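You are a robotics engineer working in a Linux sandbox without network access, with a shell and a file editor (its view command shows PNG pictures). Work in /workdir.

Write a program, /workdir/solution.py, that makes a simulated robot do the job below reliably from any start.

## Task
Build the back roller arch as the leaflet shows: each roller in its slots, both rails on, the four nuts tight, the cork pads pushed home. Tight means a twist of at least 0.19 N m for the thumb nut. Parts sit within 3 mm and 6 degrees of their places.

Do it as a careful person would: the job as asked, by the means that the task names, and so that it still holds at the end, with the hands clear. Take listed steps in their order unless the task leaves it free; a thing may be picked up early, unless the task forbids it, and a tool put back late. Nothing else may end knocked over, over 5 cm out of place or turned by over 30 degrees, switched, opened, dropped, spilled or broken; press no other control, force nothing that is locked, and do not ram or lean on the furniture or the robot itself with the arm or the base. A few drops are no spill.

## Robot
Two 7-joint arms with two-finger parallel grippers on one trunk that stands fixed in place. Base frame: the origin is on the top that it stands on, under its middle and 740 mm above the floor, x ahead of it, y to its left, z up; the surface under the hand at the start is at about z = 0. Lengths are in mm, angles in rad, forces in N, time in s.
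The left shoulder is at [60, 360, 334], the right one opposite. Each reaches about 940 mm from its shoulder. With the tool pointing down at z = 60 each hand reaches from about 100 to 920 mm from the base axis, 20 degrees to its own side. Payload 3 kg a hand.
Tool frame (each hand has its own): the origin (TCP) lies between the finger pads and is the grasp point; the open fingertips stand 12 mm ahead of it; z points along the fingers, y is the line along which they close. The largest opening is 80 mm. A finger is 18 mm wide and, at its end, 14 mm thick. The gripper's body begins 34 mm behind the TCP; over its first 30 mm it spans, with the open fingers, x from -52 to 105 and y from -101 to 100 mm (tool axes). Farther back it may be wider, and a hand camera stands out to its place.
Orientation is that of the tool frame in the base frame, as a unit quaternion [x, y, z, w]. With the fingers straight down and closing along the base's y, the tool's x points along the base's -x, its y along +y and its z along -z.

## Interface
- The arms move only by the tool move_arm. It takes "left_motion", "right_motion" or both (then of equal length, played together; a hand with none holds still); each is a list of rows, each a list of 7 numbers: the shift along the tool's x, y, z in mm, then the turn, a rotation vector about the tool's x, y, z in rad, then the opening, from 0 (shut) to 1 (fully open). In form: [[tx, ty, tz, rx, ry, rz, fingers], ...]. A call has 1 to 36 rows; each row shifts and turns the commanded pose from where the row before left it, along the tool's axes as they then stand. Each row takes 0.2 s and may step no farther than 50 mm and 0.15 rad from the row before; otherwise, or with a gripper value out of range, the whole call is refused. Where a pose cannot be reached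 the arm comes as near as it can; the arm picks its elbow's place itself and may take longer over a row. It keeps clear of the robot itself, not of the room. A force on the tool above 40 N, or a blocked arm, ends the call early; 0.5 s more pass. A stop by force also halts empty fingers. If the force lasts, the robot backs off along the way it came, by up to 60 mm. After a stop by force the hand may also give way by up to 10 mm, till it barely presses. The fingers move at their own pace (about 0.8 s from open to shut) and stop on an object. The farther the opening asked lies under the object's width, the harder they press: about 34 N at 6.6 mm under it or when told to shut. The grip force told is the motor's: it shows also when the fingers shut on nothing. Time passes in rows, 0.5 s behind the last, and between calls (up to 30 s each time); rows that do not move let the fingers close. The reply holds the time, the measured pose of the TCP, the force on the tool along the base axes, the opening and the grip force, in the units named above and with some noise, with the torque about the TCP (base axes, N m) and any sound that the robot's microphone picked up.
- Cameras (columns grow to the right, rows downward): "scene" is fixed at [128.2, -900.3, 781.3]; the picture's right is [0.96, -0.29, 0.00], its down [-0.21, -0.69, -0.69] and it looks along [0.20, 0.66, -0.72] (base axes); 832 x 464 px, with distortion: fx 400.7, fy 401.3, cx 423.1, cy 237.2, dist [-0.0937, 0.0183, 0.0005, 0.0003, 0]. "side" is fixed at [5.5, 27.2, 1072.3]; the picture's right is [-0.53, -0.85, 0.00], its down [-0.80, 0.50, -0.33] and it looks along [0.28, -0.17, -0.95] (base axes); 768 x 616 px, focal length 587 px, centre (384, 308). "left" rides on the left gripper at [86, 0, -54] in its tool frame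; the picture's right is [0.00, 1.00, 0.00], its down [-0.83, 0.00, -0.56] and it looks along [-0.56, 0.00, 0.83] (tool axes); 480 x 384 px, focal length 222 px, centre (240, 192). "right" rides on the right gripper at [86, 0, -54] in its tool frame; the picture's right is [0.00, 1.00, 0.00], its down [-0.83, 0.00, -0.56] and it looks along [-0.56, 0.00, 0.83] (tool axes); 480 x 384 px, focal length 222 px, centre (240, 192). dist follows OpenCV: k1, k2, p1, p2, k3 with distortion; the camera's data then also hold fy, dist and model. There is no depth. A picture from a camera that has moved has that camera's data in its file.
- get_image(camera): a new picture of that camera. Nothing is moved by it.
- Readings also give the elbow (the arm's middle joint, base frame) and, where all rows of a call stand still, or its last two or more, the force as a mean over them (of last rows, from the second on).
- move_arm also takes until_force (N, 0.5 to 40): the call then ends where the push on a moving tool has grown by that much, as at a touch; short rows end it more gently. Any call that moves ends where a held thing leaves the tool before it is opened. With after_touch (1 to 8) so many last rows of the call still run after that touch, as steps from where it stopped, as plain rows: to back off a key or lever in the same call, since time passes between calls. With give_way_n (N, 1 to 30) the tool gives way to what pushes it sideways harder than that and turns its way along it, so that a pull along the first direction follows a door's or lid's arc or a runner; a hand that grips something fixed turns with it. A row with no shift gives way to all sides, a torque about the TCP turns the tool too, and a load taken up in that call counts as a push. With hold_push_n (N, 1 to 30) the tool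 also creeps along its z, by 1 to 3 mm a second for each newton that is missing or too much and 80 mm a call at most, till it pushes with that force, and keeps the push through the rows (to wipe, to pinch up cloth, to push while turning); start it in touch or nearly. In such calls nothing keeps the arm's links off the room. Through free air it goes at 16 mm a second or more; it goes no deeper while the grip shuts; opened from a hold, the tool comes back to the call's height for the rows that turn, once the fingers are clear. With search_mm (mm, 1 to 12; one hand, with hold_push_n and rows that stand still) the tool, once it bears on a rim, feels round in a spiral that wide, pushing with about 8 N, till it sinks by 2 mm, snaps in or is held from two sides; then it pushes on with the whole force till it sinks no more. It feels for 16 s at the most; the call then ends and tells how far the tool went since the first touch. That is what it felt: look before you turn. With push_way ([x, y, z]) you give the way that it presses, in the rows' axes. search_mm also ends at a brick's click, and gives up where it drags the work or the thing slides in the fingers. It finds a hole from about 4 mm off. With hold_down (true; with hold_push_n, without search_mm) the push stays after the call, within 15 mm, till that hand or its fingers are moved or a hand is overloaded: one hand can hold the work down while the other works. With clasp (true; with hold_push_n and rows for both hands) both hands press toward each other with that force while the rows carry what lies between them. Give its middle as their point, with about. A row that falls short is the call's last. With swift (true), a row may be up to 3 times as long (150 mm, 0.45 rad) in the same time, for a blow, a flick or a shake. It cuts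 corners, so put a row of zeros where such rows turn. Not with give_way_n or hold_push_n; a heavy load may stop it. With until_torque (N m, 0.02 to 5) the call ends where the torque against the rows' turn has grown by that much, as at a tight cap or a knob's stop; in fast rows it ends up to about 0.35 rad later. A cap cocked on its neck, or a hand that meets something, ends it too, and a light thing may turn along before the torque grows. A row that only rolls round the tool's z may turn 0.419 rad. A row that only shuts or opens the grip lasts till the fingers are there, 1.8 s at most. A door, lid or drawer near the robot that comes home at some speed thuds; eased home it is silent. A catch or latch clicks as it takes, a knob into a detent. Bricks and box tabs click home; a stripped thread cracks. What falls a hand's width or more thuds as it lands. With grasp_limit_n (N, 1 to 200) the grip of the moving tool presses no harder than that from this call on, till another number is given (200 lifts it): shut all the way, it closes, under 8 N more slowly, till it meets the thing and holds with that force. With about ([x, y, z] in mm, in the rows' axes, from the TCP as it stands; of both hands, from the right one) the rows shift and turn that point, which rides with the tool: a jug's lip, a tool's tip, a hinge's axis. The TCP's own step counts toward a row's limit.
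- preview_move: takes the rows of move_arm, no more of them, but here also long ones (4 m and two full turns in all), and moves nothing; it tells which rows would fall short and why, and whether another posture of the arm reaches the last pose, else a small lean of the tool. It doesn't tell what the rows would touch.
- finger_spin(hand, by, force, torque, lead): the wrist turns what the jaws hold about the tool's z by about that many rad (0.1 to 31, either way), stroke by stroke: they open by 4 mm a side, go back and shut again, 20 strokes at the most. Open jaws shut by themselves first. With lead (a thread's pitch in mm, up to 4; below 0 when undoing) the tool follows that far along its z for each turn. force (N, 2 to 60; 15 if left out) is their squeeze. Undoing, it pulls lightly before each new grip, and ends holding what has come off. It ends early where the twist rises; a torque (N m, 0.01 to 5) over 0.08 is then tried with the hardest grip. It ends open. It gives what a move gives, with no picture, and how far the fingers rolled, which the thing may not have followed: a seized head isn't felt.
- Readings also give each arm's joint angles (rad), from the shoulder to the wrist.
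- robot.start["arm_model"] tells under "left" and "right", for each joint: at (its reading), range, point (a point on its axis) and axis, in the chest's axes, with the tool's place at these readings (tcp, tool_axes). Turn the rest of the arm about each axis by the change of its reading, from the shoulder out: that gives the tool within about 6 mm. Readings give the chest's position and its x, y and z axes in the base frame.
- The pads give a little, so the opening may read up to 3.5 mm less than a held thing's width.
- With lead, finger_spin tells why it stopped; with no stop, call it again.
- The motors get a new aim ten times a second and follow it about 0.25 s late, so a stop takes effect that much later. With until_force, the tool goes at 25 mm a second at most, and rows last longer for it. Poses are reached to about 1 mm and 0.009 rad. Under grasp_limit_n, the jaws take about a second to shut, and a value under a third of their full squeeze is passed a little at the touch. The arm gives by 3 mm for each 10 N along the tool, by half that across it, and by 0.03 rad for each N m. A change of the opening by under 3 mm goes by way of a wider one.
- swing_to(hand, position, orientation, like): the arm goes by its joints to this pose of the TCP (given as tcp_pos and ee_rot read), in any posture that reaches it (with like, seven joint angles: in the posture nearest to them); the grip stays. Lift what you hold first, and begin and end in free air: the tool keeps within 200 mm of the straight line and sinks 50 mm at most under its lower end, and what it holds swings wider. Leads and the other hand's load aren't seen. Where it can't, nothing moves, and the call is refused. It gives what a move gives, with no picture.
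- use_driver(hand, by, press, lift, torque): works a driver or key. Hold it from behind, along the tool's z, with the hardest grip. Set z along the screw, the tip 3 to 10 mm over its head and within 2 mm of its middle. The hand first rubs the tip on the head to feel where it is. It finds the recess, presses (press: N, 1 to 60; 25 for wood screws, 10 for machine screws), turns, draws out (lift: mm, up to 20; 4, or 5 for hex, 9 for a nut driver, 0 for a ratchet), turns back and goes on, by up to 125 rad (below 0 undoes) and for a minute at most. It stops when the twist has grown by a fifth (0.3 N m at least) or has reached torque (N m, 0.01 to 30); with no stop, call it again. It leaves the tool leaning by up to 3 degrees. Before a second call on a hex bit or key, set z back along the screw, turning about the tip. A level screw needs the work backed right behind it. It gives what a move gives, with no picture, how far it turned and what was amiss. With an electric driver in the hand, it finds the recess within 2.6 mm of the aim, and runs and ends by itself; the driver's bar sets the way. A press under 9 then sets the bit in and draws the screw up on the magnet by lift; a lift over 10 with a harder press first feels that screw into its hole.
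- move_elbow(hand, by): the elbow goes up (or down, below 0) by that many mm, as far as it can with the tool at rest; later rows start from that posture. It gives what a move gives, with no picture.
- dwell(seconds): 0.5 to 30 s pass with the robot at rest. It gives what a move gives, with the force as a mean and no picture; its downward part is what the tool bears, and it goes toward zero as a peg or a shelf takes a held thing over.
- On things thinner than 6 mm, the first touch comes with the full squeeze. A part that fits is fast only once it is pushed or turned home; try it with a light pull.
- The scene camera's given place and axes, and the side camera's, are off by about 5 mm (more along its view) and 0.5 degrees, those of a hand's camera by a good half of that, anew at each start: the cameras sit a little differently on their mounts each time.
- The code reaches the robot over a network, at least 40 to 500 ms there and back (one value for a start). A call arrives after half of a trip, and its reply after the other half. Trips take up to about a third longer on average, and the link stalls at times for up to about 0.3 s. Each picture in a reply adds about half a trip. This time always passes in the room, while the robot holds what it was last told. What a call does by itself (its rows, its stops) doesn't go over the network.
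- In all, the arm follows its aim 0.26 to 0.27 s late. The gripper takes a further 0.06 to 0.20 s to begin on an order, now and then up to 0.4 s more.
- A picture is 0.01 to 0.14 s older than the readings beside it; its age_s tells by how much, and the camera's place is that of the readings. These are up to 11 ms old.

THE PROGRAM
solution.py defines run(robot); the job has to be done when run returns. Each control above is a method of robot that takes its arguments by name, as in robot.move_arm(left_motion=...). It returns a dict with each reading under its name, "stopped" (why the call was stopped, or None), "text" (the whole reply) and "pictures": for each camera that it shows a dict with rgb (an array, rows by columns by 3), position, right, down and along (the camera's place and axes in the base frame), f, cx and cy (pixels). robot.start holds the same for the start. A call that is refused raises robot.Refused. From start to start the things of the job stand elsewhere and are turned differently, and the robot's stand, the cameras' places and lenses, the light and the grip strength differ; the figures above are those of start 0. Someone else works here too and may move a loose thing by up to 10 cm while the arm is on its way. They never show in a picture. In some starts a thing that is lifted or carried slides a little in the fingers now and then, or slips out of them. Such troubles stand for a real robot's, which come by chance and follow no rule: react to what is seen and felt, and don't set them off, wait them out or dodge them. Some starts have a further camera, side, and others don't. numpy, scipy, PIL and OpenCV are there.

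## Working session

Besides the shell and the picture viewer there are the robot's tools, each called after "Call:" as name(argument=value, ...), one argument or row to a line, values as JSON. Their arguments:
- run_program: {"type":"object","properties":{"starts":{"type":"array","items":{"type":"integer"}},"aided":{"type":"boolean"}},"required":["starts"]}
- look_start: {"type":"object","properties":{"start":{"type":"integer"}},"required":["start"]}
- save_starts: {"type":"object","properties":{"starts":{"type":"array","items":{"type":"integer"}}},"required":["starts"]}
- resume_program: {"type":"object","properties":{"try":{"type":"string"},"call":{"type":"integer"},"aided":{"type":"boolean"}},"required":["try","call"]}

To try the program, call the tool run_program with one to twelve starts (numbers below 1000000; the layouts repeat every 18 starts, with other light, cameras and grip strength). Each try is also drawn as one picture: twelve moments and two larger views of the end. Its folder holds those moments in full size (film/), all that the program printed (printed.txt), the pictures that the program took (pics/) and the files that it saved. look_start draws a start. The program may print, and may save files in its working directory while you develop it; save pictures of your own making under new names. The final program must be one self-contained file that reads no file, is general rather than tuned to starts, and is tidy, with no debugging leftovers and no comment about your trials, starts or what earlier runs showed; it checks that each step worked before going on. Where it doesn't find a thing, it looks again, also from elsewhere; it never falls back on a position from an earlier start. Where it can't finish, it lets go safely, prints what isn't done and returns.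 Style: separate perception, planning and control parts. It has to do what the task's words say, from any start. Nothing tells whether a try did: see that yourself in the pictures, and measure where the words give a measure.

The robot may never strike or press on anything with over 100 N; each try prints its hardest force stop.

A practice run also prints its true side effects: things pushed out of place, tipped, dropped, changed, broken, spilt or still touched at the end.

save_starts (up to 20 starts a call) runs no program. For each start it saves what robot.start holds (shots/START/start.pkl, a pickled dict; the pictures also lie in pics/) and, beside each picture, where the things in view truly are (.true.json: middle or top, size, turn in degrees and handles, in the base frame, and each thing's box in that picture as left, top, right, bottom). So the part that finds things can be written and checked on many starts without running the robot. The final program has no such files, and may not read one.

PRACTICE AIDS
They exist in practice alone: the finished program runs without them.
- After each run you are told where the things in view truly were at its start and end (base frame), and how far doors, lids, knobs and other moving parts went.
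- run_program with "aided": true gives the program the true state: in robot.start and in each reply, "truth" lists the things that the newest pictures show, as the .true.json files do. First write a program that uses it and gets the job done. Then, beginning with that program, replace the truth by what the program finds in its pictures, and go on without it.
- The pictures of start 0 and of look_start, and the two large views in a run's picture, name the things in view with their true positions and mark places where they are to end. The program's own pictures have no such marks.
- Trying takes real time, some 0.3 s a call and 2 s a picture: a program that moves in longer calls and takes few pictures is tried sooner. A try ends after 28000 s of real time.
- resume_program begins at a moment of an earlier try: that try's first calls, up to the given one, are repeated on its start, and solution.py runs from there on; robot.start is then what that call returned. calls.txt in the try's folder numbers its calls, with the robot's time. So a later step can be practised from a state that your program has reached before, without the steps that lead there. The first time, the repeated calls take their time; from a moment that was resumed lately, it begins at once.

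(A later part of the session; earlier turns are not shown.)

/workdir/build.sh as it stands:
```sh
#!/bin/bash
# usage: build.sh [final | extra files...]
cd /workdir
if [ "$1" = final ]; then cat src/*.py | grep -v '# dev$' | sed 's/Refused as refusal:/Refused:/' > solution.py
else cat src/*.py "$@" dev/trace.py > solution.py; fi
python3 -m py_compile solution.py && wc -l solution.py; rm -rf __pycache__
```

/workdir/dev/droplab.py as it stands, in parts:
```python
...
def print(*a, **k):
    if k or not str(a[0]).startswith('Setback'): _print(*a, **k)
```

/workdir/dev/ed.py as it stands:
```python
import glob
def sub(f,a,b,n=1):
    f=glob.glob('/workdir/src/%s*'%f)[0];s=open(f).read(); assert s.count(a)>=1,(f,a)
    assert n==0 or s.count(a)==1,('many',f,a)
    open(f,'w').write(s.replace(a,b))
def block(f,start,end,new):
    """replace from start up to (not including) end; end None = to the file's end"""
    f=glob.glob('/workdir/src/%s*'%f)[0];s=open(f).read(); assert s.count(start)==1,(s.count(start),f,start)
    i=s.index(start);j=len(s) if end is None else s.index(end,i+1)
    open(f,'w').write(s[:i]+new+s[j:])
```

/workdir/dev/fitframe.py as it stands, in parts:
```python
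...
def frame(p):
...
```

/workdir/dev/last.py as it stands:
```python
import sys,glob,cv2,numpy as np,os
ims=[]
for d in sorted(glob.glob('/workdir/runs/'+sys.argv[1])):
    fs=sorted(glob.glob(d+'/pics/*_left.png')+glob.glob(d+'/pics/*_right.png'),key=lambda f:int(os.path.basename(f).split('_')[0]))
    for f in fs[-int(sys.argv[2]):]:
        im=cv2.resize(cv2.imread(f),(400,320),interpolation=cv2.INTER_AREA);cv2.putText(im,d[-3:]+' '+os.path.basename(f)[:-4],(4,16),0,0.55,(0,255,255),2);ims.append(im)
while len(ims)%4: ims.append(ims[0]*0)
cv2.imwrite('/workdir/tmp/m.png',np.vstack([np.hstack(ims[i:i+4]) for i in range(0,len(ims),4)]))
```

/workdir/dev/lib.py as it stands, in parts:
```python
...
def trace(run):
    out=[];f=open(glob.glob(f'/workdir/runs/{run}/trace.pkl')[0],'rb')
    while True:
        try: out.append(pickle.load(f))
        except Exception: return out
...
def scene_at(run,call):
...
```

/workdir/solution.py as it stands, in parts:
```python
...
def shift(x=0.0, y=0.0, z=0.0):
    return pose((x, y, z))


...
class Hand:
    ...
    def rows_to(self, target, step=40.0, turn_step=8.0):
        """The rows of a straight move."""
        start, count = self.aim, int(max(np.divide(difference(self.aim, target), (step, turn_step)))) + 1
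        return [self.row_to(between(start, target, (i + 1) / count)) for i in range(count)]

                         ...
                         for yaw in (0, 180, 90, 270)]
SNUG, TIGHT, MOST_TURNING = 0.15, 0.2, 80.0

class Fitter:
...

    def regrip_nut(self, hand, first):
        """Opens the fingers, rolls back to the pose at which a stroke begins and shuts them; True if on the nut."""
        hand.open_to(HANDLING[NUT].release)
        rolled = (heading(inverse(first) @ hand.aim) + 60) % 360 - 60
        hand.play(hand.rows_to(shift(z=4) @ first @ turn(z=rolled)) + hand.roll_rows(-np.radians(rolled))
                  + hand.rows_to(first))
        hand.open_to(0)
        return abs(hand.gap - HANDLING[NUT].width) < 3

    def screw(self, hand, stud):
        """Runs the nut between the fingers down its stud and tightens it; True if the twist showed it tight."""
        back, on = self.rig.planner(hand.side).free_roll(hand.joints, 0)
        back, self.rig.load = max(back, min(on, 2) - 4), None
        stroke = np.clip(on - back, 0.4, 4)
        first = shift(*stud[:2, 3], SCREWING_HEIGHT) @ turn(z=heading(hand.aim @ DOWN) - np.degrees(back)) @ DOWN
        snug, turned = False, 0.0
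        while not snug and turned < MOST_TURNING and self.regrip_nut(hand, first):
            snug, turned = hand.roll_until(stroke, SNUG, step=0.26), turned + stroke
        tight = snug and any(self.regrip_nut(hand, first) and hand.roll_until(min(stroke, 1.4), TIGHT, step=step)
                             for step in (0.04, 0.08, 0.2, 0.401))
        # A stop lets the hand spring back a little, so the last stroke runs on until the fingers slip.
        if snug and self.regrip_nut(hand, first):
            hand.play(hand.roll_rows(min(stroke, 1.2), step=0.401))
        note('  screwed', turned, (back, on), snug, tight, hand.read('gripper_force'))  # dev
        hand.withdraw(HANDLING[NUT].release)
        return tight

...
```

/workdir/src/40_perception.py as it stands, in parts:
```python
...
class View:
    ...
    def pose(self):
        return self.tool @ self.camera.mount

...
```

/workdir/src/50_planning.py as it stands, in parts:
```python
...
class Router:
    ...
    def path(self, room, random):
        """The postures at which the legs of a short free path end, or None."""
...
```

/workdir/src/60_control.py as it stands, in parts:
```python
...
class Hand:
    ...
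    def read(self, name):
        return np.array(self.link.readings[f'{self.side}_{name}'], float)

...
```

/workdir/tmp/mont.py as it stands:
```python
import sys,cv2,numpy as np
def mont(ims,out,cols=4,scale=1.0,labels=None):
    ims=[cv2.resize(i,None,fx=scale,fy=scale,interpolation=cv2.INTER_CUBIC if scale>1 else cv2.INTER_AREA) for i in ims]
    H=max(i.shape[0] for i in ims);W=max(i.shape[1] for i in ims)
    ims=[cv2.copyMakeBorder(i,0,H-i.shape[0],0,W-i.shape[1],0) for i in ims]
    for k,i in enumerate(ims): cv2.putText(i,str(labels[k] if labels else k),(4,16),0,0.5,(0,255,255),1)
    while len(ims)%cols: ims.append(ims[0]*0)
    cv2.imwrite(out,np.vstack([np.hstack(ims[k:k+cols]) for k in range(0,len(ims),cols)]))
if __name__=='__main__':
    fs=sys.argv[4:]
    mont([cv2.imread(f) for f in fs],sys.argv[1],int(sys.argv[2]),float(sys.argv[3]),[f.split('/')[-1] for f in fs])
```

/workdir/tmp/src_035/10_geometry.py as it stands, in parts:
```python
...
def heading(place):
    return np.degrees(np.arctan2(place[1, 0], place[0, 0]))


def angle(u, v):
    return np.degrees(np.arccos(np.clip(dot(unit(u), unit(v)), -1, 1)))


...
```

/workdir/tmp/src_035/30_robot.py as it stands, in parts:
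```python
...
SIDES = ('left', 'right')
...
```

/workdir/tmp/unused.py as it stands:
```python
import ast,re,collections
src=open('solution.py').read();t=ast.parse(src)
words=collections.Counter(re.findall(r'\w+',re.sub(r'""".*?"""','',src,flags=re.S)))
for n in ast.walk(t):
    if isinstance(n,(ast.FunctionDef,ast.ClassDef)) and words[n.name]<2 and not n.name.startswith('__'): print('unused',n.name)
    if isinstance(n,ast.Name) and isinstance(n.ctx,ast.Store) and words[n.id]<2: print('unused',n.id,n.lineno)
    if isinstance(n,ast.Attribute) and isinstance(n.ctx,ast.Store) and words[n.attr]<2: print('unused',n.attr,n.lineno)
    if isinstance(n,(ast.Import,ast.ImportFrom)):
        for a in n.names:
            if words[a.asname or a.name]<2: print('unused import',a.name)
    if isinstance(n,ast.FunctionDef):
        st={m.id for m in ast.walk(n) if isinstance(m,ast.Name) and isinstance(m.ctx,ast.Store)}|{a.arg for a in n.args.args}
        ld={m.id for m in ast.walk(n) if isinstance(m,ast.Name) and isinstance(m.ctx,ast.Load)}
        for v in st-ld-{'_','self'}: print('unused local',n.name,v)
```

```bash
cd /workdir; for r in 227 230 235 236; do echo == $r; python3 - <<E
import sys;sys.path.insert(0,'dev')
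import os;os.chdir('dev')
from lib import *
T=trace('042_start$r')
M={int(l.split()[1][1:]):l.strip() for l in open('../runs/042_start$r/moves.txt')}
L=open('../runs/042_start$r/log.txt').read().split('\n')
for i,(n,k,r) in enumerate(T):
    if isinstance(r,dict) and r.get('stopped') and 'force' in str(r['stopped']) and 'until' not in str(r['stopped']) and ('40' in r['text'].split('t:')[0] or 'until_force' not in k):
        print(i,n,r['stopped'],{a:b for a,b in k.items() if 'motion' not in a})
        for j in range(i-2,i+3):
            if j in M: print('   ',M[j][:260])
        print([l[:140] for l in L if 'PLAN' in l and int(l.split()[1][1:])<=i][-1])
E
done; python3 dev/last.py "042_start230" 4
```

```text
== 227
524 move_arm stopped in row 1 (right hand): the force on the tool passed its limit at 40 N (the readings are from after the stop); the commanded pose is now the measured one {}
    1101 #522 move_ r 1 <421.9 -190.8 57.9|-154.9 -0.0 0.1> F [0.0, 0.5, 0.6] M [-0.01, -0.02, 0.0] gap 25.0 1.2s
    1106 #523 move_ r 16 <421.5 -190.9 57.1|-24.1 -0.1 0.2> F [0.2, 1.7, -0.5] M [0.02, -0.02, -0.02] gap 25.0 6.5s
    1107 #524 move_ r 1 <421.5 -191.3 56.9|-24.1 -0.1 0.1> F [1.1, -0.7, -0.8] M [0.0, 0.0, -0.01] gap 33.5 2.3s stopped in row 1 (right hand): the force on the tool passed its limit at 40 N (the readings are from after the stop); the commande
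    1111 #525 move_ r 15 <421.9 -190.4 57.8|-155.2 -0.1 -0.1> F [0.1, 0.2, 0.1] M [0.02, 0.0, 0.01] gap 32.3 2.6s
    1112 #526 move_ r 1 <421.9 -190.6 57.9|-155.3 -0.1 -0.1> F [0.0, -0.5, 0.1] M [0.0, -0.01, -0.03] gap 25.0 1.1s
978 #471 PLAN Transfer thumb nut<387.5 -615.5 0.0|0.1 0.0 0.0> right <387.5 -615.5 13.5|105.1 -0.0 0.0> -> [166. -66.] <421.9 -190.7 59.5|90
== 230
547 move_arm stopped in row 1 (right hand): the force on the tool passed its limit at 40 N (the readings are from after the stop); the commanded pose is now the measured one {}
    1106 #545 move_ r 1 <212.8 -30.7 57.2|-114.0 0.1 0.2> F [0.9, -0.2, 0.8] M [0.02, -0.02, -0.01] gap 24.8 1.4s
    1110 #546 move_ r 16 <212.2 -30.9 56.7|16.6 0.1 0.2> F [1.1, -5.2, -0.4] M [0.07, -0.01, 0.02] gap 24.7 8.9s
    1111 #547 move_ r 1 <212.0 -30.3 57.1|16.3 0.1 0.1> F [-0.3, 1.2, -0.6] M [-0.02, 0.0, 0.05] gap 37.2 2.8s stopped in row 1 (right hand): the force on the tool passed its limit at 40 N (the readings are from after the stop); the commande
    1115 #548 move_ r 15 <213.1 -30.9 57.3|-114.5 -0.1 0.1> F [0.5, 0.3, -0.4] M [0.0, 0.02, 0.0] gap 32.4 3.1s
    1116 #549 move_ r 1 <212.6 -30.7 57.3|-114.7 0.0 0.0> F [-1.5, 1.8, 1.0] M [0.03, -0.02, 0.01] gap 24.8 1.6s
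970 #490 PLAN Transfer thumb nut<402.3 -466.4 -0.0|-13.8 -0.0 0.0> right <402.3 -466.4 13.5|-13.8 -0.0 0.0> -> [-166.  -66.] <212.7 -30.3 59
== 235
598 move_arm stopped in row 1 (right hand): the force on the tool passed its limit at 40 N (the readings are from after the stop); the commanded pose is now the measured one {}
    1054 #596 move_ r 1 <407.0 -348.1 58.3|-158.0 0.1 0.0> F [-0.1, -1.0, 1.0] M [-0.01, 0.0, -0.01] gap 24.8 1.0s
    1058 #597 move_ r 16 <405.5 -347.2 57.4|-27.2 0.1 -0.1> F [-5.9, 0.3, 3.2] M [0.17, -0.02, 0.0] gap 24.7 6.9s
    1060 #598 move_ r 1 <405.5 -347.1 57.7|-27.3 0.2 0.1> F [0.1, -0.5, 0.1] M [-0.02, -0.01, 0.02] gap 34.7 2.1s stopped in row 1 (right hand): the force on the tool passed its limit at 40 N (the readings are from after the stop); the commande
    1063 #599 move_ r 15 <407.2 -347.8 57.9|-158.2 0.2 0.3> F [-0.8, -0.3, -0.1] M [-0.01, 0.0, 0.0] gap 31.8 1.3s
    1065 #600 move_ r 1 <407.1 -347.8 57.9|-158.3 0.2 0.3> F [-0.6, 0.1, 0.3] M [-0.01, -0.01, 0.01] gap 25.4 1.8s
957 #549 PLAN Transfer thumb nut<410.8 -436.8 0.0|-1.4 -0.0 -0.0> right <410.8 -436.8 13.5|163.6 0.0 0.0> -> [-166.  -66.] <405.9 -348.1 59.
== 236
389 move_arm stopped in row 1 (right hand): the force on the tool passed its limit at 40 N (the readings are from after the stop); the commanded pose is now the measured one {}
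    656 #387 move_ r 1 <386.8 -147.8 56.9|-156.5 0.1 0.1> F [1.0, -1.3, -0.2] M [-0.05, -0.01, 0.0] gap 24.9 1.0s
    660 #388 move_ r 16 <387.1 -147.9 56.4|-26.0 0.0 0.1> F [1.6, -3.4, -0.3] M [0.03, -0.02, 0.04] gap 24.9 4.7s
    661 #389 move_ r 1 <387.1 -147.3 57.2|-25.8 -0.0 0.4> F [-0.2, -0.3, -0.2] M [0.0, 0.04, -0.02] gap 36.8 0.8s stopped in row 1 (right hand): the force on the tool passed its limit at 40 N (the readings are from after the stop); the commande
    665 #390 move_ r 15 <386.0 -147.1 57.1|-157.0 -0.1 0.1> F [0.3, -0.8, -0.5] M [0.03, -0.01, 0.01] gap 31.7 1.1s
    666 #391 move_ r 1 <386.2 -147.5 57.9|-156.9 -0.1 0.1> F [0.9, -2.4, 0.0] M [0.0, -0.01, -0.03] gap 24.9 1.1s
562 #345 PLAN Transfer thumb nut<572.9 -397.3 0.1|44.9 -0.0 0.0> right <572.9 -397.3 13.6|44.9 -0.0 0.0> -> [-166.  -66.] <386.7 -147.1 59.4
```

View /workdir/tmp/m.png

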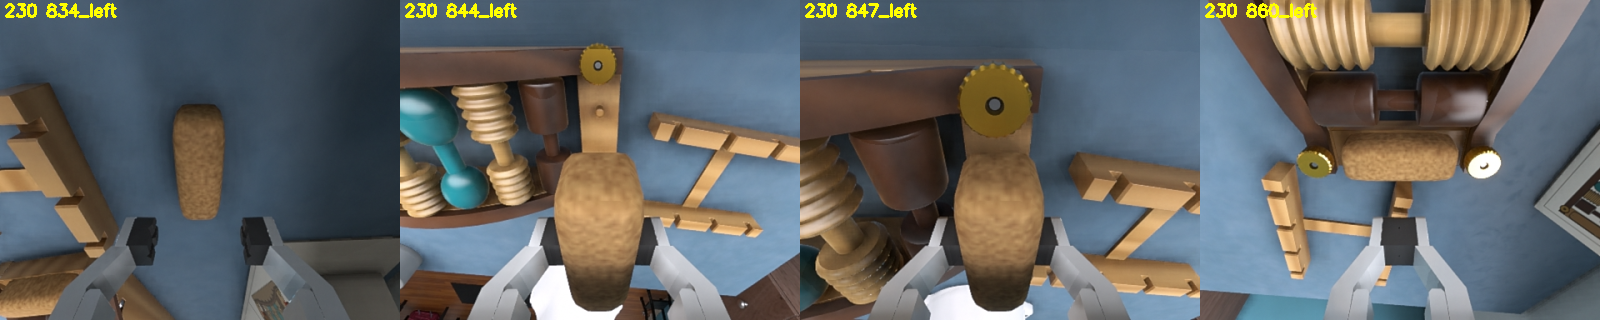

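```bash
cd /workdir/dev; grep -h "passed its limit" ../runs/0[2-4]*/moves.txt | sed 's/.*limit at \([0-9]*\) N.*/\1/' | sort -n | uniq -c; cat > t73.py <<'E'
from lib import *
rows=[]
for d in sorted(glob.glob('/workdir/runs/0[34]*/trace.pkl')):
    run=d.split('/')[-2];T=trace(run)
    try: S=scene_at(run,99999)
    except Exception: continue
    h0=heading(S.frame.pose);last=T[0][2]
    for i,(nm,k,r) in enumerate(T[1:]):
        if not isinstance(r,dict) or 'left_tcp_pos' not in r: continue
        for s in SIDES:
            m=k.get(s+'_motion')
            if m and len(m)==1 and abs(m[0][6]-0.4)<1e-6 and last[s+'_gripper_force']>10 and abs(last[s+'_tcp_pos'][2]-58)<4:
                t=pose(last[s+'_tcp_pos'],Rotation.from_quat(last[s+'_ee_rot']).as_matrix())
                a=angle(t[:3,1],S.frame.pose[:3,0]);rows.append((min(a,180-a),t[2,3],bool(r['stopped']),r[s+'_finger_gap'],last[s+'_gripper_force']))
        last=r
R=np.array(rows);print(len(R));print(R[R[:,2]>0]);print(np.histogram(R[:,0],range(0,91,10))[0]);print(np.percentile(R[R[:,2]==0,3],[0,1,50,99,100]),np.percentile(R[:,1],[0,1,10,50,99,100]))
E
python3 t73.py
```

```text
     34 40
      1 77
      1 84
2746
[[11.81 57.2   1.   31.8  21.4 ]
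 [22.39 56.9   1.   34.6  40.9 ]
 [24.76 57.2   1.   35.7  28.8 ]
 [25.12 57.1   1.   35.6  29.4 ]
 [25.12 56.    1.   31.7  29.2 ]
 [24.98 56.9   1.   35.   28.7 ]
 [24.1  57.4   1.   38.1  44.9 ]
 [ 5.7  57.3   1.   37.6  30.4 ]
 [23.98 57.1   1.   33.5  21.7 ]
 [ 5.75 56.7   1.   37.2  36.1 ]
 [23.95 57.4   1.   34.7  33.8 ]
 [23.83 56.4   1.   36.8  31.  ]]
[263  96 409 529 270 263  94 189 633]
[31.1 31.3 31.9 32.6 32.8] [55.7  55.95 56.5  57.1  59.8  61.9 ]
```

```bash
cd /workdir/dev; grep "passed its limit at [78]" ../runs/0[2-4]*/moves.txt | cut -c1-260; grep "passed its limit" ../runs/0[34]*/moves.txt | cut -c1-190 | grep -v " r 1 <\| l 1 <"; grep -h "SETBACK" ../runs/037*/log.txt ../runs/042*/log.txt | cut -d' ' -f4- | sort | uniq -c; grep -h "screwed" ../runs/042*/log.txt | awk '{print $4,$5,$6,$7,$8,$9}' | sort -k6 -n | head -12
```

```text
../runs/022_start76/moves.txt:1160 #641 swing r 0 <655.3 -416.5 99.7|12.7 0.7 0.3> F [-0.2, 0.2, 0.3] M [0.03, -0.09, -0.01] gap 40.8 0.8s stopped (right hand): the force on the tool passed its limit at 77 N (the readings are from after the stop); the commande
../runs/022_start76/moves.txt:1212 #672 swing r 0 <655.2 -424.2 107.6|14.0 0.1 0.0> F [-0.1, 0.4, 0.3] M [0.03, -0.02, 0.0] gap 40.8 0.5s stopped (right hand): the force on the tool passed its limit at 84 N (the readings are from after the stop); the commanded
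../runs/031_start128/moves.txt:1157 #642 move_ l 5 <461.9 409.3 35.2|26.3 0.0 0.4> F [0.5, 0.1, 0.5] M [0.04, -0.02, -0.05] gap 45.5 0.7s stopped in row 5 (left hand): the force on the tool 
      2 a ball roller slipped out of the fingers
      3 a cork pad slipped out of the fingers
      1 a rail slipped out of the fingers
      1 a rail would not go onto its seat
      2 a ridged roller slipped out of the fingers
      3 a smooth roller slipped out of the fingers
      2 a thumb nut could not be gripped
     10 a thumb nut slipped out of the fingers
      5 something has been moved
      2 the frame or the part in the fingers has shifted
40.00 [-1.40 2.60] True True 20.7
40.00 [-2.00 2.00] True True 20.9
40.00 [-4.00 0.00] True True 21.1
40.00 [-1.80 3.00] True True 21.5
40.00 [-4.00 0.00] True True 21.6
40.00 [-0.80 3.80] True True 21.7
40.00 [-2.80 1.20] True True 21.7
40.00 [-2 2.80] True True 22.3
40.00 [-2 2.20] True True 25.8
40.00 [-1.80 2.60] True True 25.9
40.00 [-0.00 4.00] True True 26.1
40.00 [-4.00 0.00] True True 26.4
```

```bash
cd /workdir/dev; cat > e82.py <<'E'
from ed import *
sub('70','SNUG, TIGHT, MOST_TURNING = 0.15, 0.2, 80.0','SNUG, TIGHT, EARLY_TURNING, MOST_TURNING = 0.15, 0.2, 28.0, 80.0')
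sub('70','''        while not snug and turned < MOST_TURNING and self.regrip_nut(hand, first):
''','''        # As long as the nut stands high, the fingers can keep farther from the rail's slope.
        while not snug and turned < MOST_TURNING and self.regrip_nut(hand, first, rise=2 * (turned < EARLY_TURNING)):
''')
sub('70','''    def regrip_nut(self, hand, first):''','''    def regrip_nut(self, hand, first, rise=0):''')
sub('70','''                  + hand.rows_to(first))''','''                  + hand.rows_to(shift(z=rise) @ first))''')
E
python3 e82.py; cd ..; ./build.sh final; awk 'length>120{print FILENAME": "FNR}' solution.py; python3 tmp/unused.py; cp solution.py tmp/final_v3.py; ./build.sh
```

```text
2771 solution.py
unused run
2848 solution.py
```

Call:
run_program(
  starts=[237,238,239,240,241,242,243,244,245,246,247,248],
)

```text
start 237: the program ran to its end; ended at 1317 s after 787 calls; force stops 0; side effects: none; picture: runs/043_start237/film.png
truly, at the start (base frame, mm): arch frame middle [326.0, -182.0, 37.0], turned -89.0 degrees; smooth roller middle [356.0, 134.0, 18.0], turned -169.0 degrees; ridged roller middle [286.0, 237.0, 18.0], turned -4.0 degrees; ball roller middle [270.0, -404.0, 24.0], turned -90.0 degrees; ridged roller middle [270.0, -460.0, 24.0], turned -90.0 degrees; ball roller middle [182.0, 59.0, 24.0], turned -90.0 degrees; ridged roller middle [270.0, -572.0, 24.0], turned -90.0 degrees; smooth roller middle [334.0, -634.0, 18.0], turned -89.0 degrees; curved rail middle [198.0, -176.0, 26.0], turned -86.0 degrees; cork pad middle [452.0, 49.0, 14.0], turned -86.0 degrees; curved rail middle [471.0, -205.0, 26.0], turned -93.0 degrees; cork pad middle [465.0, 167.0, 14.0], turned -167.0 degrees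; thumb nut middle [423.0, -452.0, 8.0], turned 81.0 degrees; thumb nut middle [589.0, -459.0, 8.0], turned 3.0 degrees; thumb nut middle [416.0, -506.0, 8.0], turned 86.0 degrees; thumb nut middle [598.0, -406.0, 8.0], turned 29.0 degrees
truly, at the end (base frame, mm): arch frame middle [325.0, -183.0, 37.0], turned -89.0 degrees; smooth roller middle [323.0, -64.0, 37.0], turned 91.0 degrees; ridged roller middle [326.0, -183.0, 68.0], turned 91.0 degrees; ball roller middle [326.0, -222.0, 64.0], turned 91.0 degrees; ridged roller middle [326.0, -263.0, 54.0], turned -89.0 degrees; ball roller middle [324.0, -143.0, 64.0], turned 91.0 degrees; ridged roller middle [324.0, -103.0, 54.0], turned -89.0 degrees; smooth roller middle [327.0, -303.0, 37.0], turned -89.0 degrees; curved rail middle [391.0, -182.0, 56.0], turned 91.0 degrees; cork pad middle [327.0, -350.0, 40.0], turned 91.0 degrees; curved rail middle [260.0, -184.0, 56.0], turned -89.0 degrees; cork pad middle [323.0, -17.0, 40.0], turned 91.0 degrees; thumb nut middle [257.0, -18.0, 44.0], turned 46.0 degrees; thumb nut middle [389.0, -17.0, 44.0], turned -45.0 degrees; thumb nut middle [393.0, -349.0, 44.0], turned -11.0 degrees; thumb nut middle [261.0, -350.0, 44.0], turned -60.0 degrees
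Setback: a thumb nut slipped out of the fingers.
Setback: a cork pad slipped out of the fingers.
The arch is built.

start 238: the program ran to its end; ended at 1321 s after 717 calls; force stops 0; side effects: none; picture: runs/043_start238/film.png
truly, at the start (base frame, mm): arch frame middle [351.0, -95.0, 37.0], turned -94.0 degrees; smooth roller middle [328.0, 261.0, 24.0], turned -85.0 degrees; ridged roller middle [323.0, 316.0, 24.0], turned -85.0 degrees; ball roller middle [295.0, -321.0, 24.0], turned -90.0 degrees; ridged roller middle [295.0, -377.0, 24.0], turned -90.0 degrees; ball roller middle [332.0, 204.0, 24.0], turned -85.0 degrees; ridged roller middle [225.0, -579.0, 18.0], turned 148.0 degrees; smooth roller middle [565.0, -486.0, 18.0], turned -2.0 degrees; curved rail middle [214.0, -67.0, 26.0], turned -86.0 degrees; cork pad middle [455.0, 329.0, 14.0], turned 174.0 degrees; curved rail middle [480.0, -66.0, 26.0], turned -91.0 degrees; cork pad middle [545.0, 297.0, 14.0], turned -36.0 degrees; thumb nut middle [444.0, -406.0, 8.0], turned -94.0 degrees; thumb nut middle [615.0, -352.0, 8.0], turned -27.0 degrees; thumb nut middle [147.0, -267.0, 8.0], turned 87.0 degrees; thumb nut middle [421.0, -343.0, 8.0], turned 108.0 degrees
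truly, at the end (base frame, mm): arch frame middle [350.0, -96.0, 37.0], turned -94.0 degrees; smooth roller middle [342.0, -215.0, 37.0], turned 86.0 degrees; ridged roller middle [351.0, -95.0, 68.0], turned -94.0 degrees; ball roller middle [354.0, -55.0, 64.0], turned 86.0 degrees; ridged roller middle [356.0, -16.0, 54.0], turned -94.0 degrees; ball roller middle [348.0, -135.0, 64.0], turned 86.0 degrees; ridged roller middle [345.0, -175.0, 54.0], turned -94.0 degrees; smooth roller middle [359.0, 23.0, 37.0], turned -94.0 degrees; curved rail middle [285.0, -90.0, 56.0], turned -94.0 degrees; cork pad middle [337.0, -262.0, 40.0], turned -94.0 degrees; curved rail middle [416.0, -100.0, 56.0], turned 86.0 degrees; cork pad middle [363.0, 71.0, 40.0], turned 86.0 degrees; thumb nut middle [403.0, -266.0, 44.0], turned -31.0 degrees; thumb nut middle [297.0, 75.0, 44.0], turned -105.0 degrees; thumb nut middle [272.0, -256.0, 44.0], turned 0.0 degrees; thumb nut middle [429.0, 65.0, 44.0], turned -142.0 degrees
The arch is built.

start 239: the program ran to its end; ended at 1093 s after 730 calls; force stops 0; side effects: none; picture: runs/043_start239/film.png
truly, at the start (base frame, mm): arch frame middle [355.0, -179.0, 37.0], turned -91.0 degrees; smooth roller middle [315.0, 262.0, 18.0], turned 74.0 degrees; ridged roller middle [140.0, 43.0, 18.0], turned -11.0 degrees; ball roller middle [306.0, -413.0, 24.0], turned -95.0 degrees; ridged roller middle [301.0, -469.0, 24.0], turned -95.0 degrees; ball roller middle [547.0, 251.0, 17.0], turned -90.0 degrees; ridged roller middle [396.0, -684.0, 18.0], turned 53.0 degrees; smooth roller middle [296.0, -524.0, 24.0], turned -95.0 degrees; curved rail middle [221.0, -158.0, 26.0], turned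 -90.0 degrees; cork pad middle [451.0, 81.0, 14.0], turned -106.0 degrees; curved rail middle [489.0, -176.0, 26.0], turned -91.0 degrees; cork pad middle [477.0, 175.0, 14.0], turned -97.0 degrees; thumb nut middle [474.0, -566.0, 8.0], turned -17.0 degrees; thumb nut middle [508.0, -436.0, 8.0], turned 90.0 degrees; thumb nut middle [424.0, -426.0, 8.0], turned 60.0 degrees; thumb nut middle [442.0, -510.0, 8.0], turned -64.0 degrees
truly, at the end (base frame, mm): arch frame middle [355.0, -179.0, 37.0], turned -91.0 degrees; smooth roller middle [356.0, -59.0, 37.0], turned 89.0 degrees; ridged roller middle [356.0, -99.0, 54.0], turned -91.0 degrees; ball roller middle [355.0, -139.0, 64.0], turned -91.0 degrees; ridged roller middle [354.0, -259.0, 54.0], turned -91.0 degrees; ball roller middle [355.0, -219.0, 65.0], turned 89.0 degrees; ridged roller middle [355.0, -179.0, 68.0], turned 89.0 degrees; smooth roller middle [354.0, -299.0, 37.0], turned -91.0 degrees; curved rail middle [421.0, -180.0, 56.0], turned 89.0 degrees; cork pad middle [150.0, -119.0, 14.0], turned 120.0 degrees; curved rail middle [289.0, -179.0, 56.0], turned -91.0 degrees; cork pad middle [477.0, 175.0, 14.0], turned -97.0 degrees; thumb nut middle [474.0, -566.0, 8.0], turned -17.0 degrees; thumb nut middle [508.0, -436.0, 8.0], turned 90.0 degrees; thumb nut middle [424.0, -426.0, 8.0], turned 60.0 degrees; thumb nut middle [442.0, -510.0, 8.0], turned -64.0 degrees
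Setback: a smooth roller would not go onto its seat.
Setback: no way was found to fetch a rail.
Setback: no way was found to fetch a rail.
Setback: no way was found to fetch a rail.
Setback: no way was found to fetch a rail.
Setback: no way was found to fetch a rail.
Setback: no way was found to fetch a rail.
Setback: no way was found to fetch a rail.
Setback: no way was found to fetch a rail.
Setback: no way was found to fetch a rail.
Setback: no way was found to fetch a rail.
Setback: no way was found to fetch a rail.
Setback: no way was found to fetch a rail.
Not done: 1 x rail not built in, 4 x thumb nut not built in, 2 x cork pad not built in.

start 240: the program ran to its end; ended at 938 s after 505 calls; force stops 0; side effects: none; picture: runs/043_start240/film.png
truly, at the start (base frame, mm): arch frame middle [326.0, -287.0, 37.0], turned -89.0 degrees; smooth roller middle [290.0, 40.0, 24.0], turned -90.0 degrees; ridged roller middle [305.0, 130.0, 18.0], turned 138.0 degrees; ball roller middle [289.0, -517.0, 24.0], turned -91.0 degrees; ridged roller middle [288.0, -572.0, 24.0], turned -91.0 degrees; ball roller middle [56.0, -129.0, 17.0], turned 2.0 degrees; ridged roller middle [386.0, -782.0, 18.0], turned -29.0 degrees; smooth roller middle [288.0, -628.0, 24.0], turned -91.0 degrees; curved rail middle [195.0, -276.0, 26.0], turned -82.0 degrees; cork pad middle [435.0, -36.0, 14.0], turned 119.0 degrees; curved rail middle [432.0, -315.0, 26.0], turned -91.0 degrees; cork pad middle [589.0, 91.0, 14.0], turned -87.0 degrees; thumb nut middle [492.0, -613.0, 8.0], turned -161.0 degrees; thumb nut middle [111.0, -488.0, 8.0], turned 74.0 degrees; thumb nut middle [491.0, -550.0, 8.0], turned 40.0 degrees; thumb nut middle [438.0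, -633.0, 8.0], turned -13.0 degrees
truly, at the end (base frame, mm): arch frame middle [326.0, -287.0, 37.0], turned -89.0 degrees; smooth roller middle [290.0, 40.0, 24.0], turned -90.0 degrees; ridged roller middle [326.0, -287.0, 68.0], turned -89.0 degrees; ball roller middle [325.0, -247.0, 65.0], turned -89.0 degrees; ridged roller middle [326.0, -367.0, 54.0], turned -89.0 degrees; ball roller middle [56.0, -129.0, 17.0], turned 2.0 degrees; ridged roller middle [324.0, -207.0, 54.0], turned -89.0 degrees; smooth roller middle [288.0, -628.0, 24.0], turned -91.0 degrees; curved rail middle [195.0, -276.0, 26.0], turned -82.0 degrees; cork pad middle [435.0, -36.0, 14.0], turned 119.0 degrees; curved rail middle [432.0, -315.0, 26.0], turned -91.0 degrees; cork pad middle [589.0, 91.0, 14.0], turned -87.0 degrees; thumb nut middle [492.0, -613.0, 8.0], turned -161.0 degrees; thumb nut middle [111.0, -488.0, 8.0], turned 74.0 degrees; thumb nut middle [491.0, -550.0, 8.0], turned 40.0 degrees; thumb nut middle [438.0, -633.0, 8.0], turned -13.0 degrees
Setback: no way was found to fetch a ball roller.
Setback: no way was found to fetch a ball roller.
Setback: no way was found to fetch a ball roller.
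Setback: no way was found to fetch a ball roller.
Setback: no way was found to fetch a ball roller.
Setback: no way was found to fetch a ball roller.
Setback: no way was found to fetch a ball roller.
Setback: no way was found to fetch a ball roller.
Setback: no way was found to fetch a ball roller.
Setback: no way was found to fetch a ball roller.
Setback: no way was found to fetch a ball roller.
Setback: no way was found to fetch a ball roller.
Not done: 1 x ball roller not built in, 2 x smooth roller not built in, 2 x rail not built in, 4 x thumb nut not built in, 2 x cork pad not built in.

start 241: the program ran to its end; ended at 1358 s after 727 calls; force stops 0; side effects: none; picture: runs/043_start241/film.png
truly, at the start (base frame, mm): arch frame middle [350.0, -174.0, 37.0], turned -89.0 degrees; smooth roller middle [290.0, 108.0, 24.0], turned -87.0 degrees; ridged roller middle [287.0, 164.0, 24.0], turned -87.0 degrees; ball roller middle [260.0, -411.0, 24.0], turned -83.0 degrees; ridged roller middle [267.0, -466.0, 24.0], turned -83.0 degrees; ball roller middle [294.0, 52.0, 24.0], turned -87.0 degrees; ridged roller middle [305.0, -688.0, 18.0], turned -180.0 degrees; smooth roller middle [501.0, -637.0, 18.0], turned 121.0 degrees; curved rail middle [213.0, -173.0, 26.0], turned -90.0 degrees; cork pad middle [329.0, 249.0, 14.0], turned -133.0 degrees; curved rail middle [465.0, -180.0, 26.0], turned -90.0 degrees; cork pad middle [574.0, 196.0, 14.0], turned -178.0 degrees; thumb nut middle [163.0, -239.0, 8.0], turned 150.0 degrees; thumb nut middle [617.0, -443.0, 8.0], turned -113.0 degrees; thumb nut middle [405.0, -409.0, 8.0], turned -39.0 degrees; thumb nut middle [563.0, -502.0, 8.0], turned -48.0 degrees
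truly, at the end (base frame, mm): arch frame middle [349.0, -174.0, 37.0], turned -89.0 degrees; smooth roller middle [352.0, -293.0, 37.0], turned 91.0 degrees; ridged roller middle [347.0, -93.0, 54.0], turned 91.0 degrees; ball roller middle [350.0, -214.0, 64.0], turned -89.0 degrees; ridged roller middle [350.0, -254.0, 54.0], turned -89.0 degrees; ball roller middle [349.0, -134.0, 64.0], turned -89.0 degrees; ridged roller middle [349.0, -173.0, 68.0], turned -89.0 degrees; smooth roller middle [347.0, -54.0, 37.0], turned -89.0 degrees; curved rail middle [415.0, -173.0, 56.0], turned 91.0 degrees; cork pad middle [352.0, -341.0, 40.0], turned -89.0 degrees; curved rail middle [283.0, -175.0, 56.0], turned -89.0 degrees; cork pad middle [345.0, -7.0, 40.0], turned -89.0 degrees; thumb nut middle [286.0, -341.0, 44.0], turned 170.0 degrees; thumb nut middle [418.0, -339.0, 44.0], turned -1.0 degrees; thumb nut middle [279.0, -9.0, 44.0], turned -47.0 degrees; thumb nut middle [411.0, -7.0, 44.0], turned -2.0 degrees
The arch is built.

start 242: the program ran to its end; ended at 1472 s after 783 calls; force stops 0; side effects: none; picture: runs/043_start242/film.png
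truly, at the start (base frame, mm): arch frame middle [350.0, -179.0, 37.0], turned -88.0 degrees; smooth roller middle [285.0, 107.0, 24.0], turned -91.0 degrees; ridged roller middle [286.0, 163.0, 24.0], turned -91.0 degrees; ball roller middle [300.0, -416.0, 24.0], turned -93.0 degrees; ridged roller middle [297.0, -471.0, 24.0], turned -93.0 degrees; ball roller middle [119.0, -154.0, 17.0], turned 9.0 degrees; ridged roller middle [344.0, -673.0, 18.0], turned 120.0 degrees; smooth roller middle [294.0, -527.0, 24.0], turned -93.0 degrees; curved rail middle [231.0, -191.0, 26.0], turned -88.0 degrees; cork pad middle [295.0, 270.0, 14.0], turned 66.0 degrees; curved rail middle [465.0, -180.0, 26.0], turned -90.0 degrees; cork pad middle [474.0, 120.0, 14.0], turned 162.0 degrees; thumb nut middle [638.0, -460.0, 8.0], turned -154.0 degrees; thumb nut middle [559.0, -479.0, 8.0], turned 31.0 degrees; thumb nut middle [495.0, -478.0, 8.0], turned 8.0 degrees; thumb nut middle [430.0, -411.0, 8.0], turned -88.0 degrees
truly, at the end (base frame, mm): arch frame middle [348.0, -179.0, 37.0], turned -89.0 degrees; smooth roller middle [346.0, -59.0, 37.0], turned 91.0 degrees; ridged roller middle [347.0, -99.0, 54.0], turned 91.0 degrees; ball roller middle [350.0, -219.0, 64.0], turned -89.0 degrees; ridged roller middle [350.0, -259.0, 54.0], turned -89.0 degrees; ball roller middle [347.0, -139.0, 65.0], turned -89.0 degrees; ridged roller middle [348.0, -179.0, 68.0], turned 91.0 degrees; smooth roller middle [351.0, -298.0, 37.0], turned -89.0 degrees; curved rail middle [414.0, -178.0, 56.0], turned 91.0 degrees; cork pad middle [351.0, -345.0, 40.0], turned 91.0 degrees; curved rail middle [282.0, -181.0, 56.0], turned -89.0 degrees; cork pad middle [345.0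, -12.0, 40.0], turned -89.0 degrees; thumb nut middle [285.0, -346.0, 44.0], turned 54.0 degrees; thumb nut middle [279.0, -14.0, 44.0], turned 28.0 degrees; thumb nut middle [411.0, -11.0, 44.0], turned 66.0 degrees; thumb nut middle [417.0, -343.0, 44.0], turned 64.0 degrees
The arch is built.

start 243: the program ran to its end; ended at 1452 s after 866 calls; force stops 0; side effects: none; picture: runs/043_start243/film.png
truly, at the start (base frame, mm): arch frame middle [364.0, -160.0, 37.0], turned -90.0 degrees; smooth roller middle [295.0, 120.0, 24.0], turned -90.0 degrees; ridged roller middle [293.0, 237.0, 18.0], turned -100.0 degrees; ball roller middle [298.0, -407.0, 24.0], turned -92.0 degrees; ridged roller middle [296.0, -462.0, 24.0], turned -92.0 degrees; ball roller middle [295.0, 64.0, 24.0], turned -90.0 degrees; ridged roller middle [248.0, -684.0, 18.0], turned 36.0 degrees; smooth roller middle [294.0, -518.0, 24.0], turned -92.0 degrees; curved rail middle [184.0, -245.0, 26.0], turned -90.0 degrees; cork pad middle [523.0, 75.0, 14.0], turned -88.0 degrees; curved rail middle [473.0, -180.0, 26.0], turned -89.0 degrees; cork pad middle [609.0, 166.0, 14.0], turned -106.0 degrees; thumb nut middle [419.0, -434.0, 8.0], turned -154.0 degrees; thumb nut middle [587.0, -448.0, 8.0], turned 112.0 degrees; thumb nut middle [497.0, -581.0, 8.0], turned 15.0 degrees; thumb nut middle [408.0, -519.0, 8.0], turned 71.0 degrees
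truly, at the end (base frame, mm): arch frame middle [363.0, -159.0, 37.0], turned -90.0 degrees; smooth roller middle [364.0, -40.0, 37.0], turned -90.0 degrees; ridged roller middle [364.0, -79.0, 54.0], turned -90.0 degrees; ball roller middle [364.0, -119.0, 64.0], turned -90.0 degrees; ridged roller middle [363.0, -159.0, 68.0], turned 90.0 degrees; ball roller middle [363.0, -198.0, 64.0], turned 90.0 degrees; ridged roller middle [362.0, -239.0, 54.0], turned 90.0 degrees; smooth roller middle [363.0, -279.0, 37.0], turned -90.0 degrees; curved rail middle [429.0, -159.0, 56.0], turned -90.0 degrees; cork pad middle [362.0, -326.0, 40.0], turned 90.0 degrees; curved rail middle [296.0, -158.0, 56.0], turned -90.0 degrees; cork pad middle [364.0, 8.0, 40.0], turned 90.0 degrees; thumb nut middle [428.0, -326.0, 44.0], turned 92.0 degrees; thumb nut middle [296.0, -325.0, 44.0], turned -82.0 degrees; thumb nut middle [298.0, 7.0, 44.0], turned 113.0 degrees; thumb nut middle [430.0, 6.0, 44.0], turned 119.0 degrees
Setback: something has been moved.
The arch is built.

start 244: the program ran to its end; ended at 1512 s after 885 calls; force stops 0; side effects: none; picture: runs/043_start244/film.png
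truly, at the start (base frame, mm): arch frame middle [328.0, -157.0, 37.0], turned -90.0 degrees; smooth roller middle [303.0, 130.0, 24.0], turned -92.0 degrees; ridged roller middle [330.0, 284.0, 18.0], turned -93.0 degrees; ball roller middle [310.0, -429.0, 24.0], turned -88.0 degrees; ridged roller middle [312.0, -485.0, 24.0], turned -88.0 degrees; ball roller middle [145.0, 26.0, 17.0], turned 177.0 degrees; ridged roller middle [317.0, -597.0, 24.0], turned -88.0 degrees; smooth roller middle [437.0, -679.0, 18.0], turned 83.0 degrees; curved rail middle [220.0, -180.0, 26.0], turned -89.0 degrees; cork pad middle [426.0, 162.0, 14.0], turned -175.0 degrees; curved rail middle [473.0, -182.0, 26.0], turned -90.0 degrees; cork pad middle [551.0, 100.0, 14.0], turned 85.0 degrees; thumb nut middle [617.0, -449.0, 8.0], turned -165.0 degrees; thumb nut middle [84.0, -475.0, 8.0], turned -131.0 degrees; thumb nut middle [418.0, -376.0, 8.0], turned -176.0 degrees; thumb nut middle [461.0, -468.0, 8.0], turned 25.0 degrees
truly, at the end (base frame, mm): arch frame middle [328.0, -158.0, 37.0], turned -90.0 degrees; smooth roller middle [327.0, -278.0, 37.0], turned 90.0 degrees; ridged roller middle [328.0, -78.0, 54.0], turned 90.0 degrees; ball roller middle [328.0, -118.0, 65.0], turned -90.0 degrees; ridged roller middle [328.0, -238.0, 54.0], turned -90.0 degrees; ball roller middle [328.0, -198.0, 64.0], turned -90.0 degrees; ridged roller middle [328.0, -158.0, 68.0], turned 90.0 degrees; smooth roller middle [328.0, -39.0, 37.0], turned -90.0 degrees; curved rail middle [393.0, -158.0, 56.0], turned 90.0 degrees; cork pad middle [328.0, -325.0, 40.0], turned 90.0 degrees; curved rail middle [262.0, -158.0, 56.0], turned -90.0 degrees; cork pad middle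 [327.0, 9.0, 40.0], turned -90.0 degrees; thumb nut middle [261.0, 8.0, 44.0], turned -55.0 degrees; thumb nut middle [262.0, -324.0, 44.0], turned -81.0 degrees; thumb nut middle [393.0, 8.0, 44.0], turned 173.0 degrees; thumb nut middle [394.0, -324.0, 44.0], turned 93.0 degrees
The arch is built.

start 245: the program ran to its end; ended at 1674 s after 812 calls; force stops 0; side effects: none; picture: runs/043_start245/film.png
truly, at the start (base frame, mm): arch frame middle [356.0, -357.0, 37.0], turned -90.0 degrees; smooth roller middle [326.0, -71.0, 24.0], turned -90.0 degrees; ridged roller middle [326.0, -15.0, 24.0], turned -90.0 degrees; ball roller middle [224.0, -614.0, 24.0], turned -88.0 degrees; ridged roller middle [225.0, -669.0, 24.0], turned -88.0 degrees; ball roller middle [326.0, -128.0, 24.0], turned -90.0 degrees; ridged roller middle [301.0, -885.0, 18.0], turned -77.0 degrees; smooth roller middle [461.0, -736.0, 18.0], turned 2.0 degrees; curved rail middle [189.0, -342.0, 26.0], turned -85.0 degrees; cork pad middle [356.0, 67.0, 14.0], turned -138.0 degrees; curved rail middle [458.0, -430.0, 26.0], turned -90.0 degrees; cork pad middle [517.0, -81.0, 14.0], turned -116.0 degrees; thumb nut middle [388.0, -615.0, 8.0], turned -157.0 degrees; thumb nut middle [405.0, -667.0, 8.0], turned -37.0 degrees; thumb nut middle [163.0, -563.0, 8.0], turned 179.0 degrees; thumb nut middle [617.0, -639.0, 8.0], turned 97.0 degrees
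truly, at the end (base frame, mm): arch frame middle [355.0, -356.0, 37.0], turned -90.0 degrees; smooth roller middle [356.0, -236.0, 37.0], turned -90.0 degrees; ridged roller middle [355.0, -356.0, 68.0], turned 90.0 degrees; ball roller middle [355.0, -396.0, 64.0], turned -90.0 degrees; ridged roller middle [356.0, -436.0, 54.0], turned -90.0 degrees; ball roller middle [355.0, -317.0, 64.0], turned -90.0 degrees; ridged roller middle [355.0, -276.0, 54.0], turned -90.0 degrees; smooth roller middle [355.0, -476.0, 37.0], turned -90.0 degrees; curved rail middle [421.0, -356.0, 56.0], turned -90.0 degrees; cork pad middle [354.0, -523.0, 40.0], turned 90.0 degrees; curved rail middle [289.0, -356.0, 56.0], turned -90.0 degrees; cork pad middle [355.0, -189.0, 40.0], turned 90.0 degrees; thumb nut middle [422.0, -190.0, 44.0], turned 159.0 degrees; thumb nut middle [420.0, -522.0, 44.0], turned -144.0 degrees; thumb nut middle [288.0, -522.0, 44.0], turned 164.0 degrees; thumb nut middle [290.0, -190.0, 44.0], turned 176.0 degrees
The arch is built.

start 246: the program ran to its end; ended at 1564 s after 806 calls; force stops 0; side effects: none; picture: runs/043_start246/film.png
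truly, at the start (base frame, mm): arch frame middle [357.0, -171.0, 37.0], turned -89.0 degrees; smooth roller middle [242.0, 152.0, 24.0], turned -52.0 degrees; ridged roller middle [510.0, 238.0, 18.0], turned 88.0 degrees; ball roller middle [295.0, -401.0, 24.0], turned -90.0 degrees; ridged roller middle [294.0, -456.0, 24.0], turned -90.0 degrees; ball roller middle [276.0, 108.0, 24.0], turned -52.0 degrees; ridged roller middle [194.0, -647.0, 18.0], turned 81.0 degrees; smooth roller middle [294.0, -512.0, 24.0], turned -90.0 degrees; curved rail middle [238.0, -169.0, 26.0], turned -87.0 degrees; cork pad middle [142.0, -138.0, 14.0], turned 177.0 degrees; curved rail middle [484.0, -188.0, 26.0], turned -89.0 degrees; cork pad middle [563.0, 149.0, 14.0], turned 16.0 degrees; thumb nut middle [473.0, -433.0, 8.0], turned -20.0 degrees; thumb nut middle [585.0, -439.0, 8.0], turned -89.0 degrees; thumb nut middle [409.0, -522.0, 8.0], turned 145.0 degrees; thumb nut middle [463.0, -519.0, 8.0], turned -100.0 degrees
truly, at the end (base frame, mm): arch frame middle [356.0, -173.0, 37.0], turned -89.0 degrees; smooth roller middle [354.0, -53.0, 37.0], turned 91.0 degrees; ridged roller middle [355.0, -93.0, 54.0], turned -89.0 degrees; ball roller middle [357.0, -213.0, 64.0], turned -89.0 degrees; ridged roller middle [357.0, -172.0, 68.0], turned -89.0 degrees; ball roller middle [356.0, -133.0, 64.0], turned -89.0 degrees; ridged roller middle [358.0, -252.0, 54.0], turned -89.0 degrees; smooth roller middle [358.0, -292.0, 37.0], turned -89.0 degrees; curved rail middle [422.0, -172.0, 56.0], turned 91.0 degrees; cork pad middle [353.0, -6.0, 40.0], turned -89.0 degrees; curved rail middle [290.0, -175.0, 56.0], turned -89.0 degrees; cork pad middle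 [359.0, -339.0, 40.0], turned -89.0 degrees; thumb nut middle [425.0, -338.0, 44.0], turned 56.0 degrees; thumb nut middle [293.0, -340.0, 44.0], turned -103.0 degrees; thumb nut middle [288.0, -8.0, 44.0], turned -138.0 degrees; thumb nut middle [420.0, -6.0, 44.0], turned -25.0 degrees
Setback: something has been moved.
The arch is built.

start 247: the program ran to its end; ended at 1617 s after 882 calls; force stops 0; side effects: none; picture: runs/043_start247/film.png
truly, at the start (base frame, mm): arch frame middle [325.0, -108.0, 37.0], turned -91.0 degrees; smooth roller middle [295.0, 170.0, 24.0], turned -90.0 degrees; ridged roller middle [287.0, 299.0, 18.0], turned -61.0 degrees; ball roller middle [268.0, -361.0, 24.0], turned -88.0 degrees; ridged roller middle [270.0, -416.0, 24.0], turned -88.0 degrees; ball roller middle [295.0, 114.0, 24.0], turned -90.0 degrees; ridged roller middle [356.0, -627.0, 18.0], turned 121.0 degrees; smooth roller middle [272.0, -472.0, 24.0], turned -88.0 degrees; curved rail middle [148.0, -31.0, 26.0], turned -97.0 degrees; cork pad middle [511.0, 125.0, 14.0], turned -85.0 degrees; curved rail middle [451.0, -153.0, 26.0], turned -91.0 degrees; cork pad middle [641.0, 175.0, 14.0], turned 81.0 degrees; thumb nut middle [421.0, -513.0, 8.0], turned 176.0 degrees; thumb nut middle [575.0, -506.0, 8.0], turned -87.0 degrees; thumb nut middle [403.0, -410.0, 8.0], turned 74.0 degrees; thumb nut middle [396.0, -355.0, 8.0], turned -178.0 degrees
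truly, at the end (base frame, mm): arch frame middle [325.0, -108.0, 37.0], turned -90.0 degrees; smooth roller middle [326.0, 12.0, 37.0], turned -90.0 degrees; ridged roller middle [327.0, -28.0, 54.0], turned -90.0 degrees; ball roller middle [326.0, -68.0, 64.0], turned -90.0 degrees; ridged roller middle [325.0, -108.0, 68.0], turned 90.0 degrees; ball roller middle [325.0, -147.0, 64.0], turned 90.0 degrees; ridged roller middle [325.0, -187.0, 54.0], turned 90.0 degrees; smooth roller middle [324.0, -227.0, 37.0], turned -90.0 degrees; curved rail middle [391.0, -108.0, 56.0], turned -90.0 degrees; cork pad middle [327.0, 60.0, 40.0], turned -90.0 degrees; curved rail middle [260.0, -108.0, 56.0], turned -91.0 degrees; cork pad middle [324.0, -275.0, 40.0], turned -90.0 degrees; thumb nut middle [258.0, -273.0, 44.0], turned 57.0 degrees; thumb nut middle [390.0, -274.0, 44.0], turned 164.0 degrees; thumb nut middle [261.0, 59.0, 44.0], turned -33.0 degrees; thumb nut middle [393.0, 58.0, 44.0], turned 115.0 degrees
Setback: a ridged roller slipped out of the fingers.
Setback: a smooth roller slipped out of the fingers.
The arch is built.

start 248: the program ran to its end; ended at 1387 s after 747 calls; force stops 0; side effects: none; picture: runs/043_start248/film.png
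truly, at the start (base frame, mm): arch frame middle [310.0, -180.0, 37.0], turned -79.0 degrees; smooth roller middle [401.0, 253.0, 18.0], turned -95.0 degrees; ridged roller middle [141.0, 153.0, 18.0], turned -17.0 degrees; ball roller middle [290.0, -420.0, 24.0], turned -90.0 degrees; ridged roller middle [290.0, -476.0, 24.0], turned -90.0 degrees; ball roller middle [295.0, 64.0, 24.0], turned -90.0 degrees; ridged roller middle [359.0, -657.0, 18.0], turned -113.0 degrees; smooth roller middle [291.0, -532.0, 24.0], turned -90.0 degrees; curved rail middle [140.0, -137.0, 26.0], turned -85.0 degrees; cork pad middle [462.0, 132.0, 14.0], turned -2.0 degrees; curved rail middle [451.0, -146.0, 26.0], turned -88.0 degrees; cork pad middle [568.0, 139.0, 14.0], turned -160.0 degrees; thumb nut middle [447.0, -565.0, 8.0], turned 138.0 degrees; thumb nut middle [402.0, -466.0, 8.0], turned -52.0 degrees; thumb nut middle [462.0, -434.0, 8.0], turned 163.0 degrees; thumb nut middle [494.0, -495.0, 8.0], turned -79.0 degrees
truly, at the end (base frame, mm): arch frame middle [309.0, -181.0, 37.0], turned -79.0 degrees; smooth roller middle [332.0, -299.0, 37.0], turned 101.0 degrees; ridged roller middle [309.0, -181.0, 68.0], turned -79.0 degrees; ball roller middle [317.0, -220.0, 64.0], turned -79.0 degrees; ridged roller middle [324.0, -259.0, 54.0], turned -79.0 degrees; ball roller middle [302.0, -141.0, 64.0], turned 101.0 degrees; ridged roller middle [294.0, -103.0, 54.0], turned -79.0 degrees; smooth roller middle [287.0, -63.0, 37.0], turned 101.0 degrees; curved rail middle [244.0, -194.0, 56.0], turned -79.0 degrees; cork pad middle [341.0, -345.0, 40.0], turned 101.0 degrees; curved rail middle [374.0, -168.0, 56.0], turned -79.0 degrees; cork pad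 middle [277.0, -17.0, 40.0], turned 101.0 degrees; thumb nut middle [276.0, -357.0, 44.0], turned 45.0 degrees; thumb nut middle [212.0, -31.0, 44.0], turned 69.0 degrees; thumb nut middle [342.0, -5.0, 44.0], turned -123.0 degrees; thumb nut middle [405.0, -331.0, 44.0], turned -138.0 degrees
Setback: the frame or the part in the fingers has shifted.
The arch is built.
```

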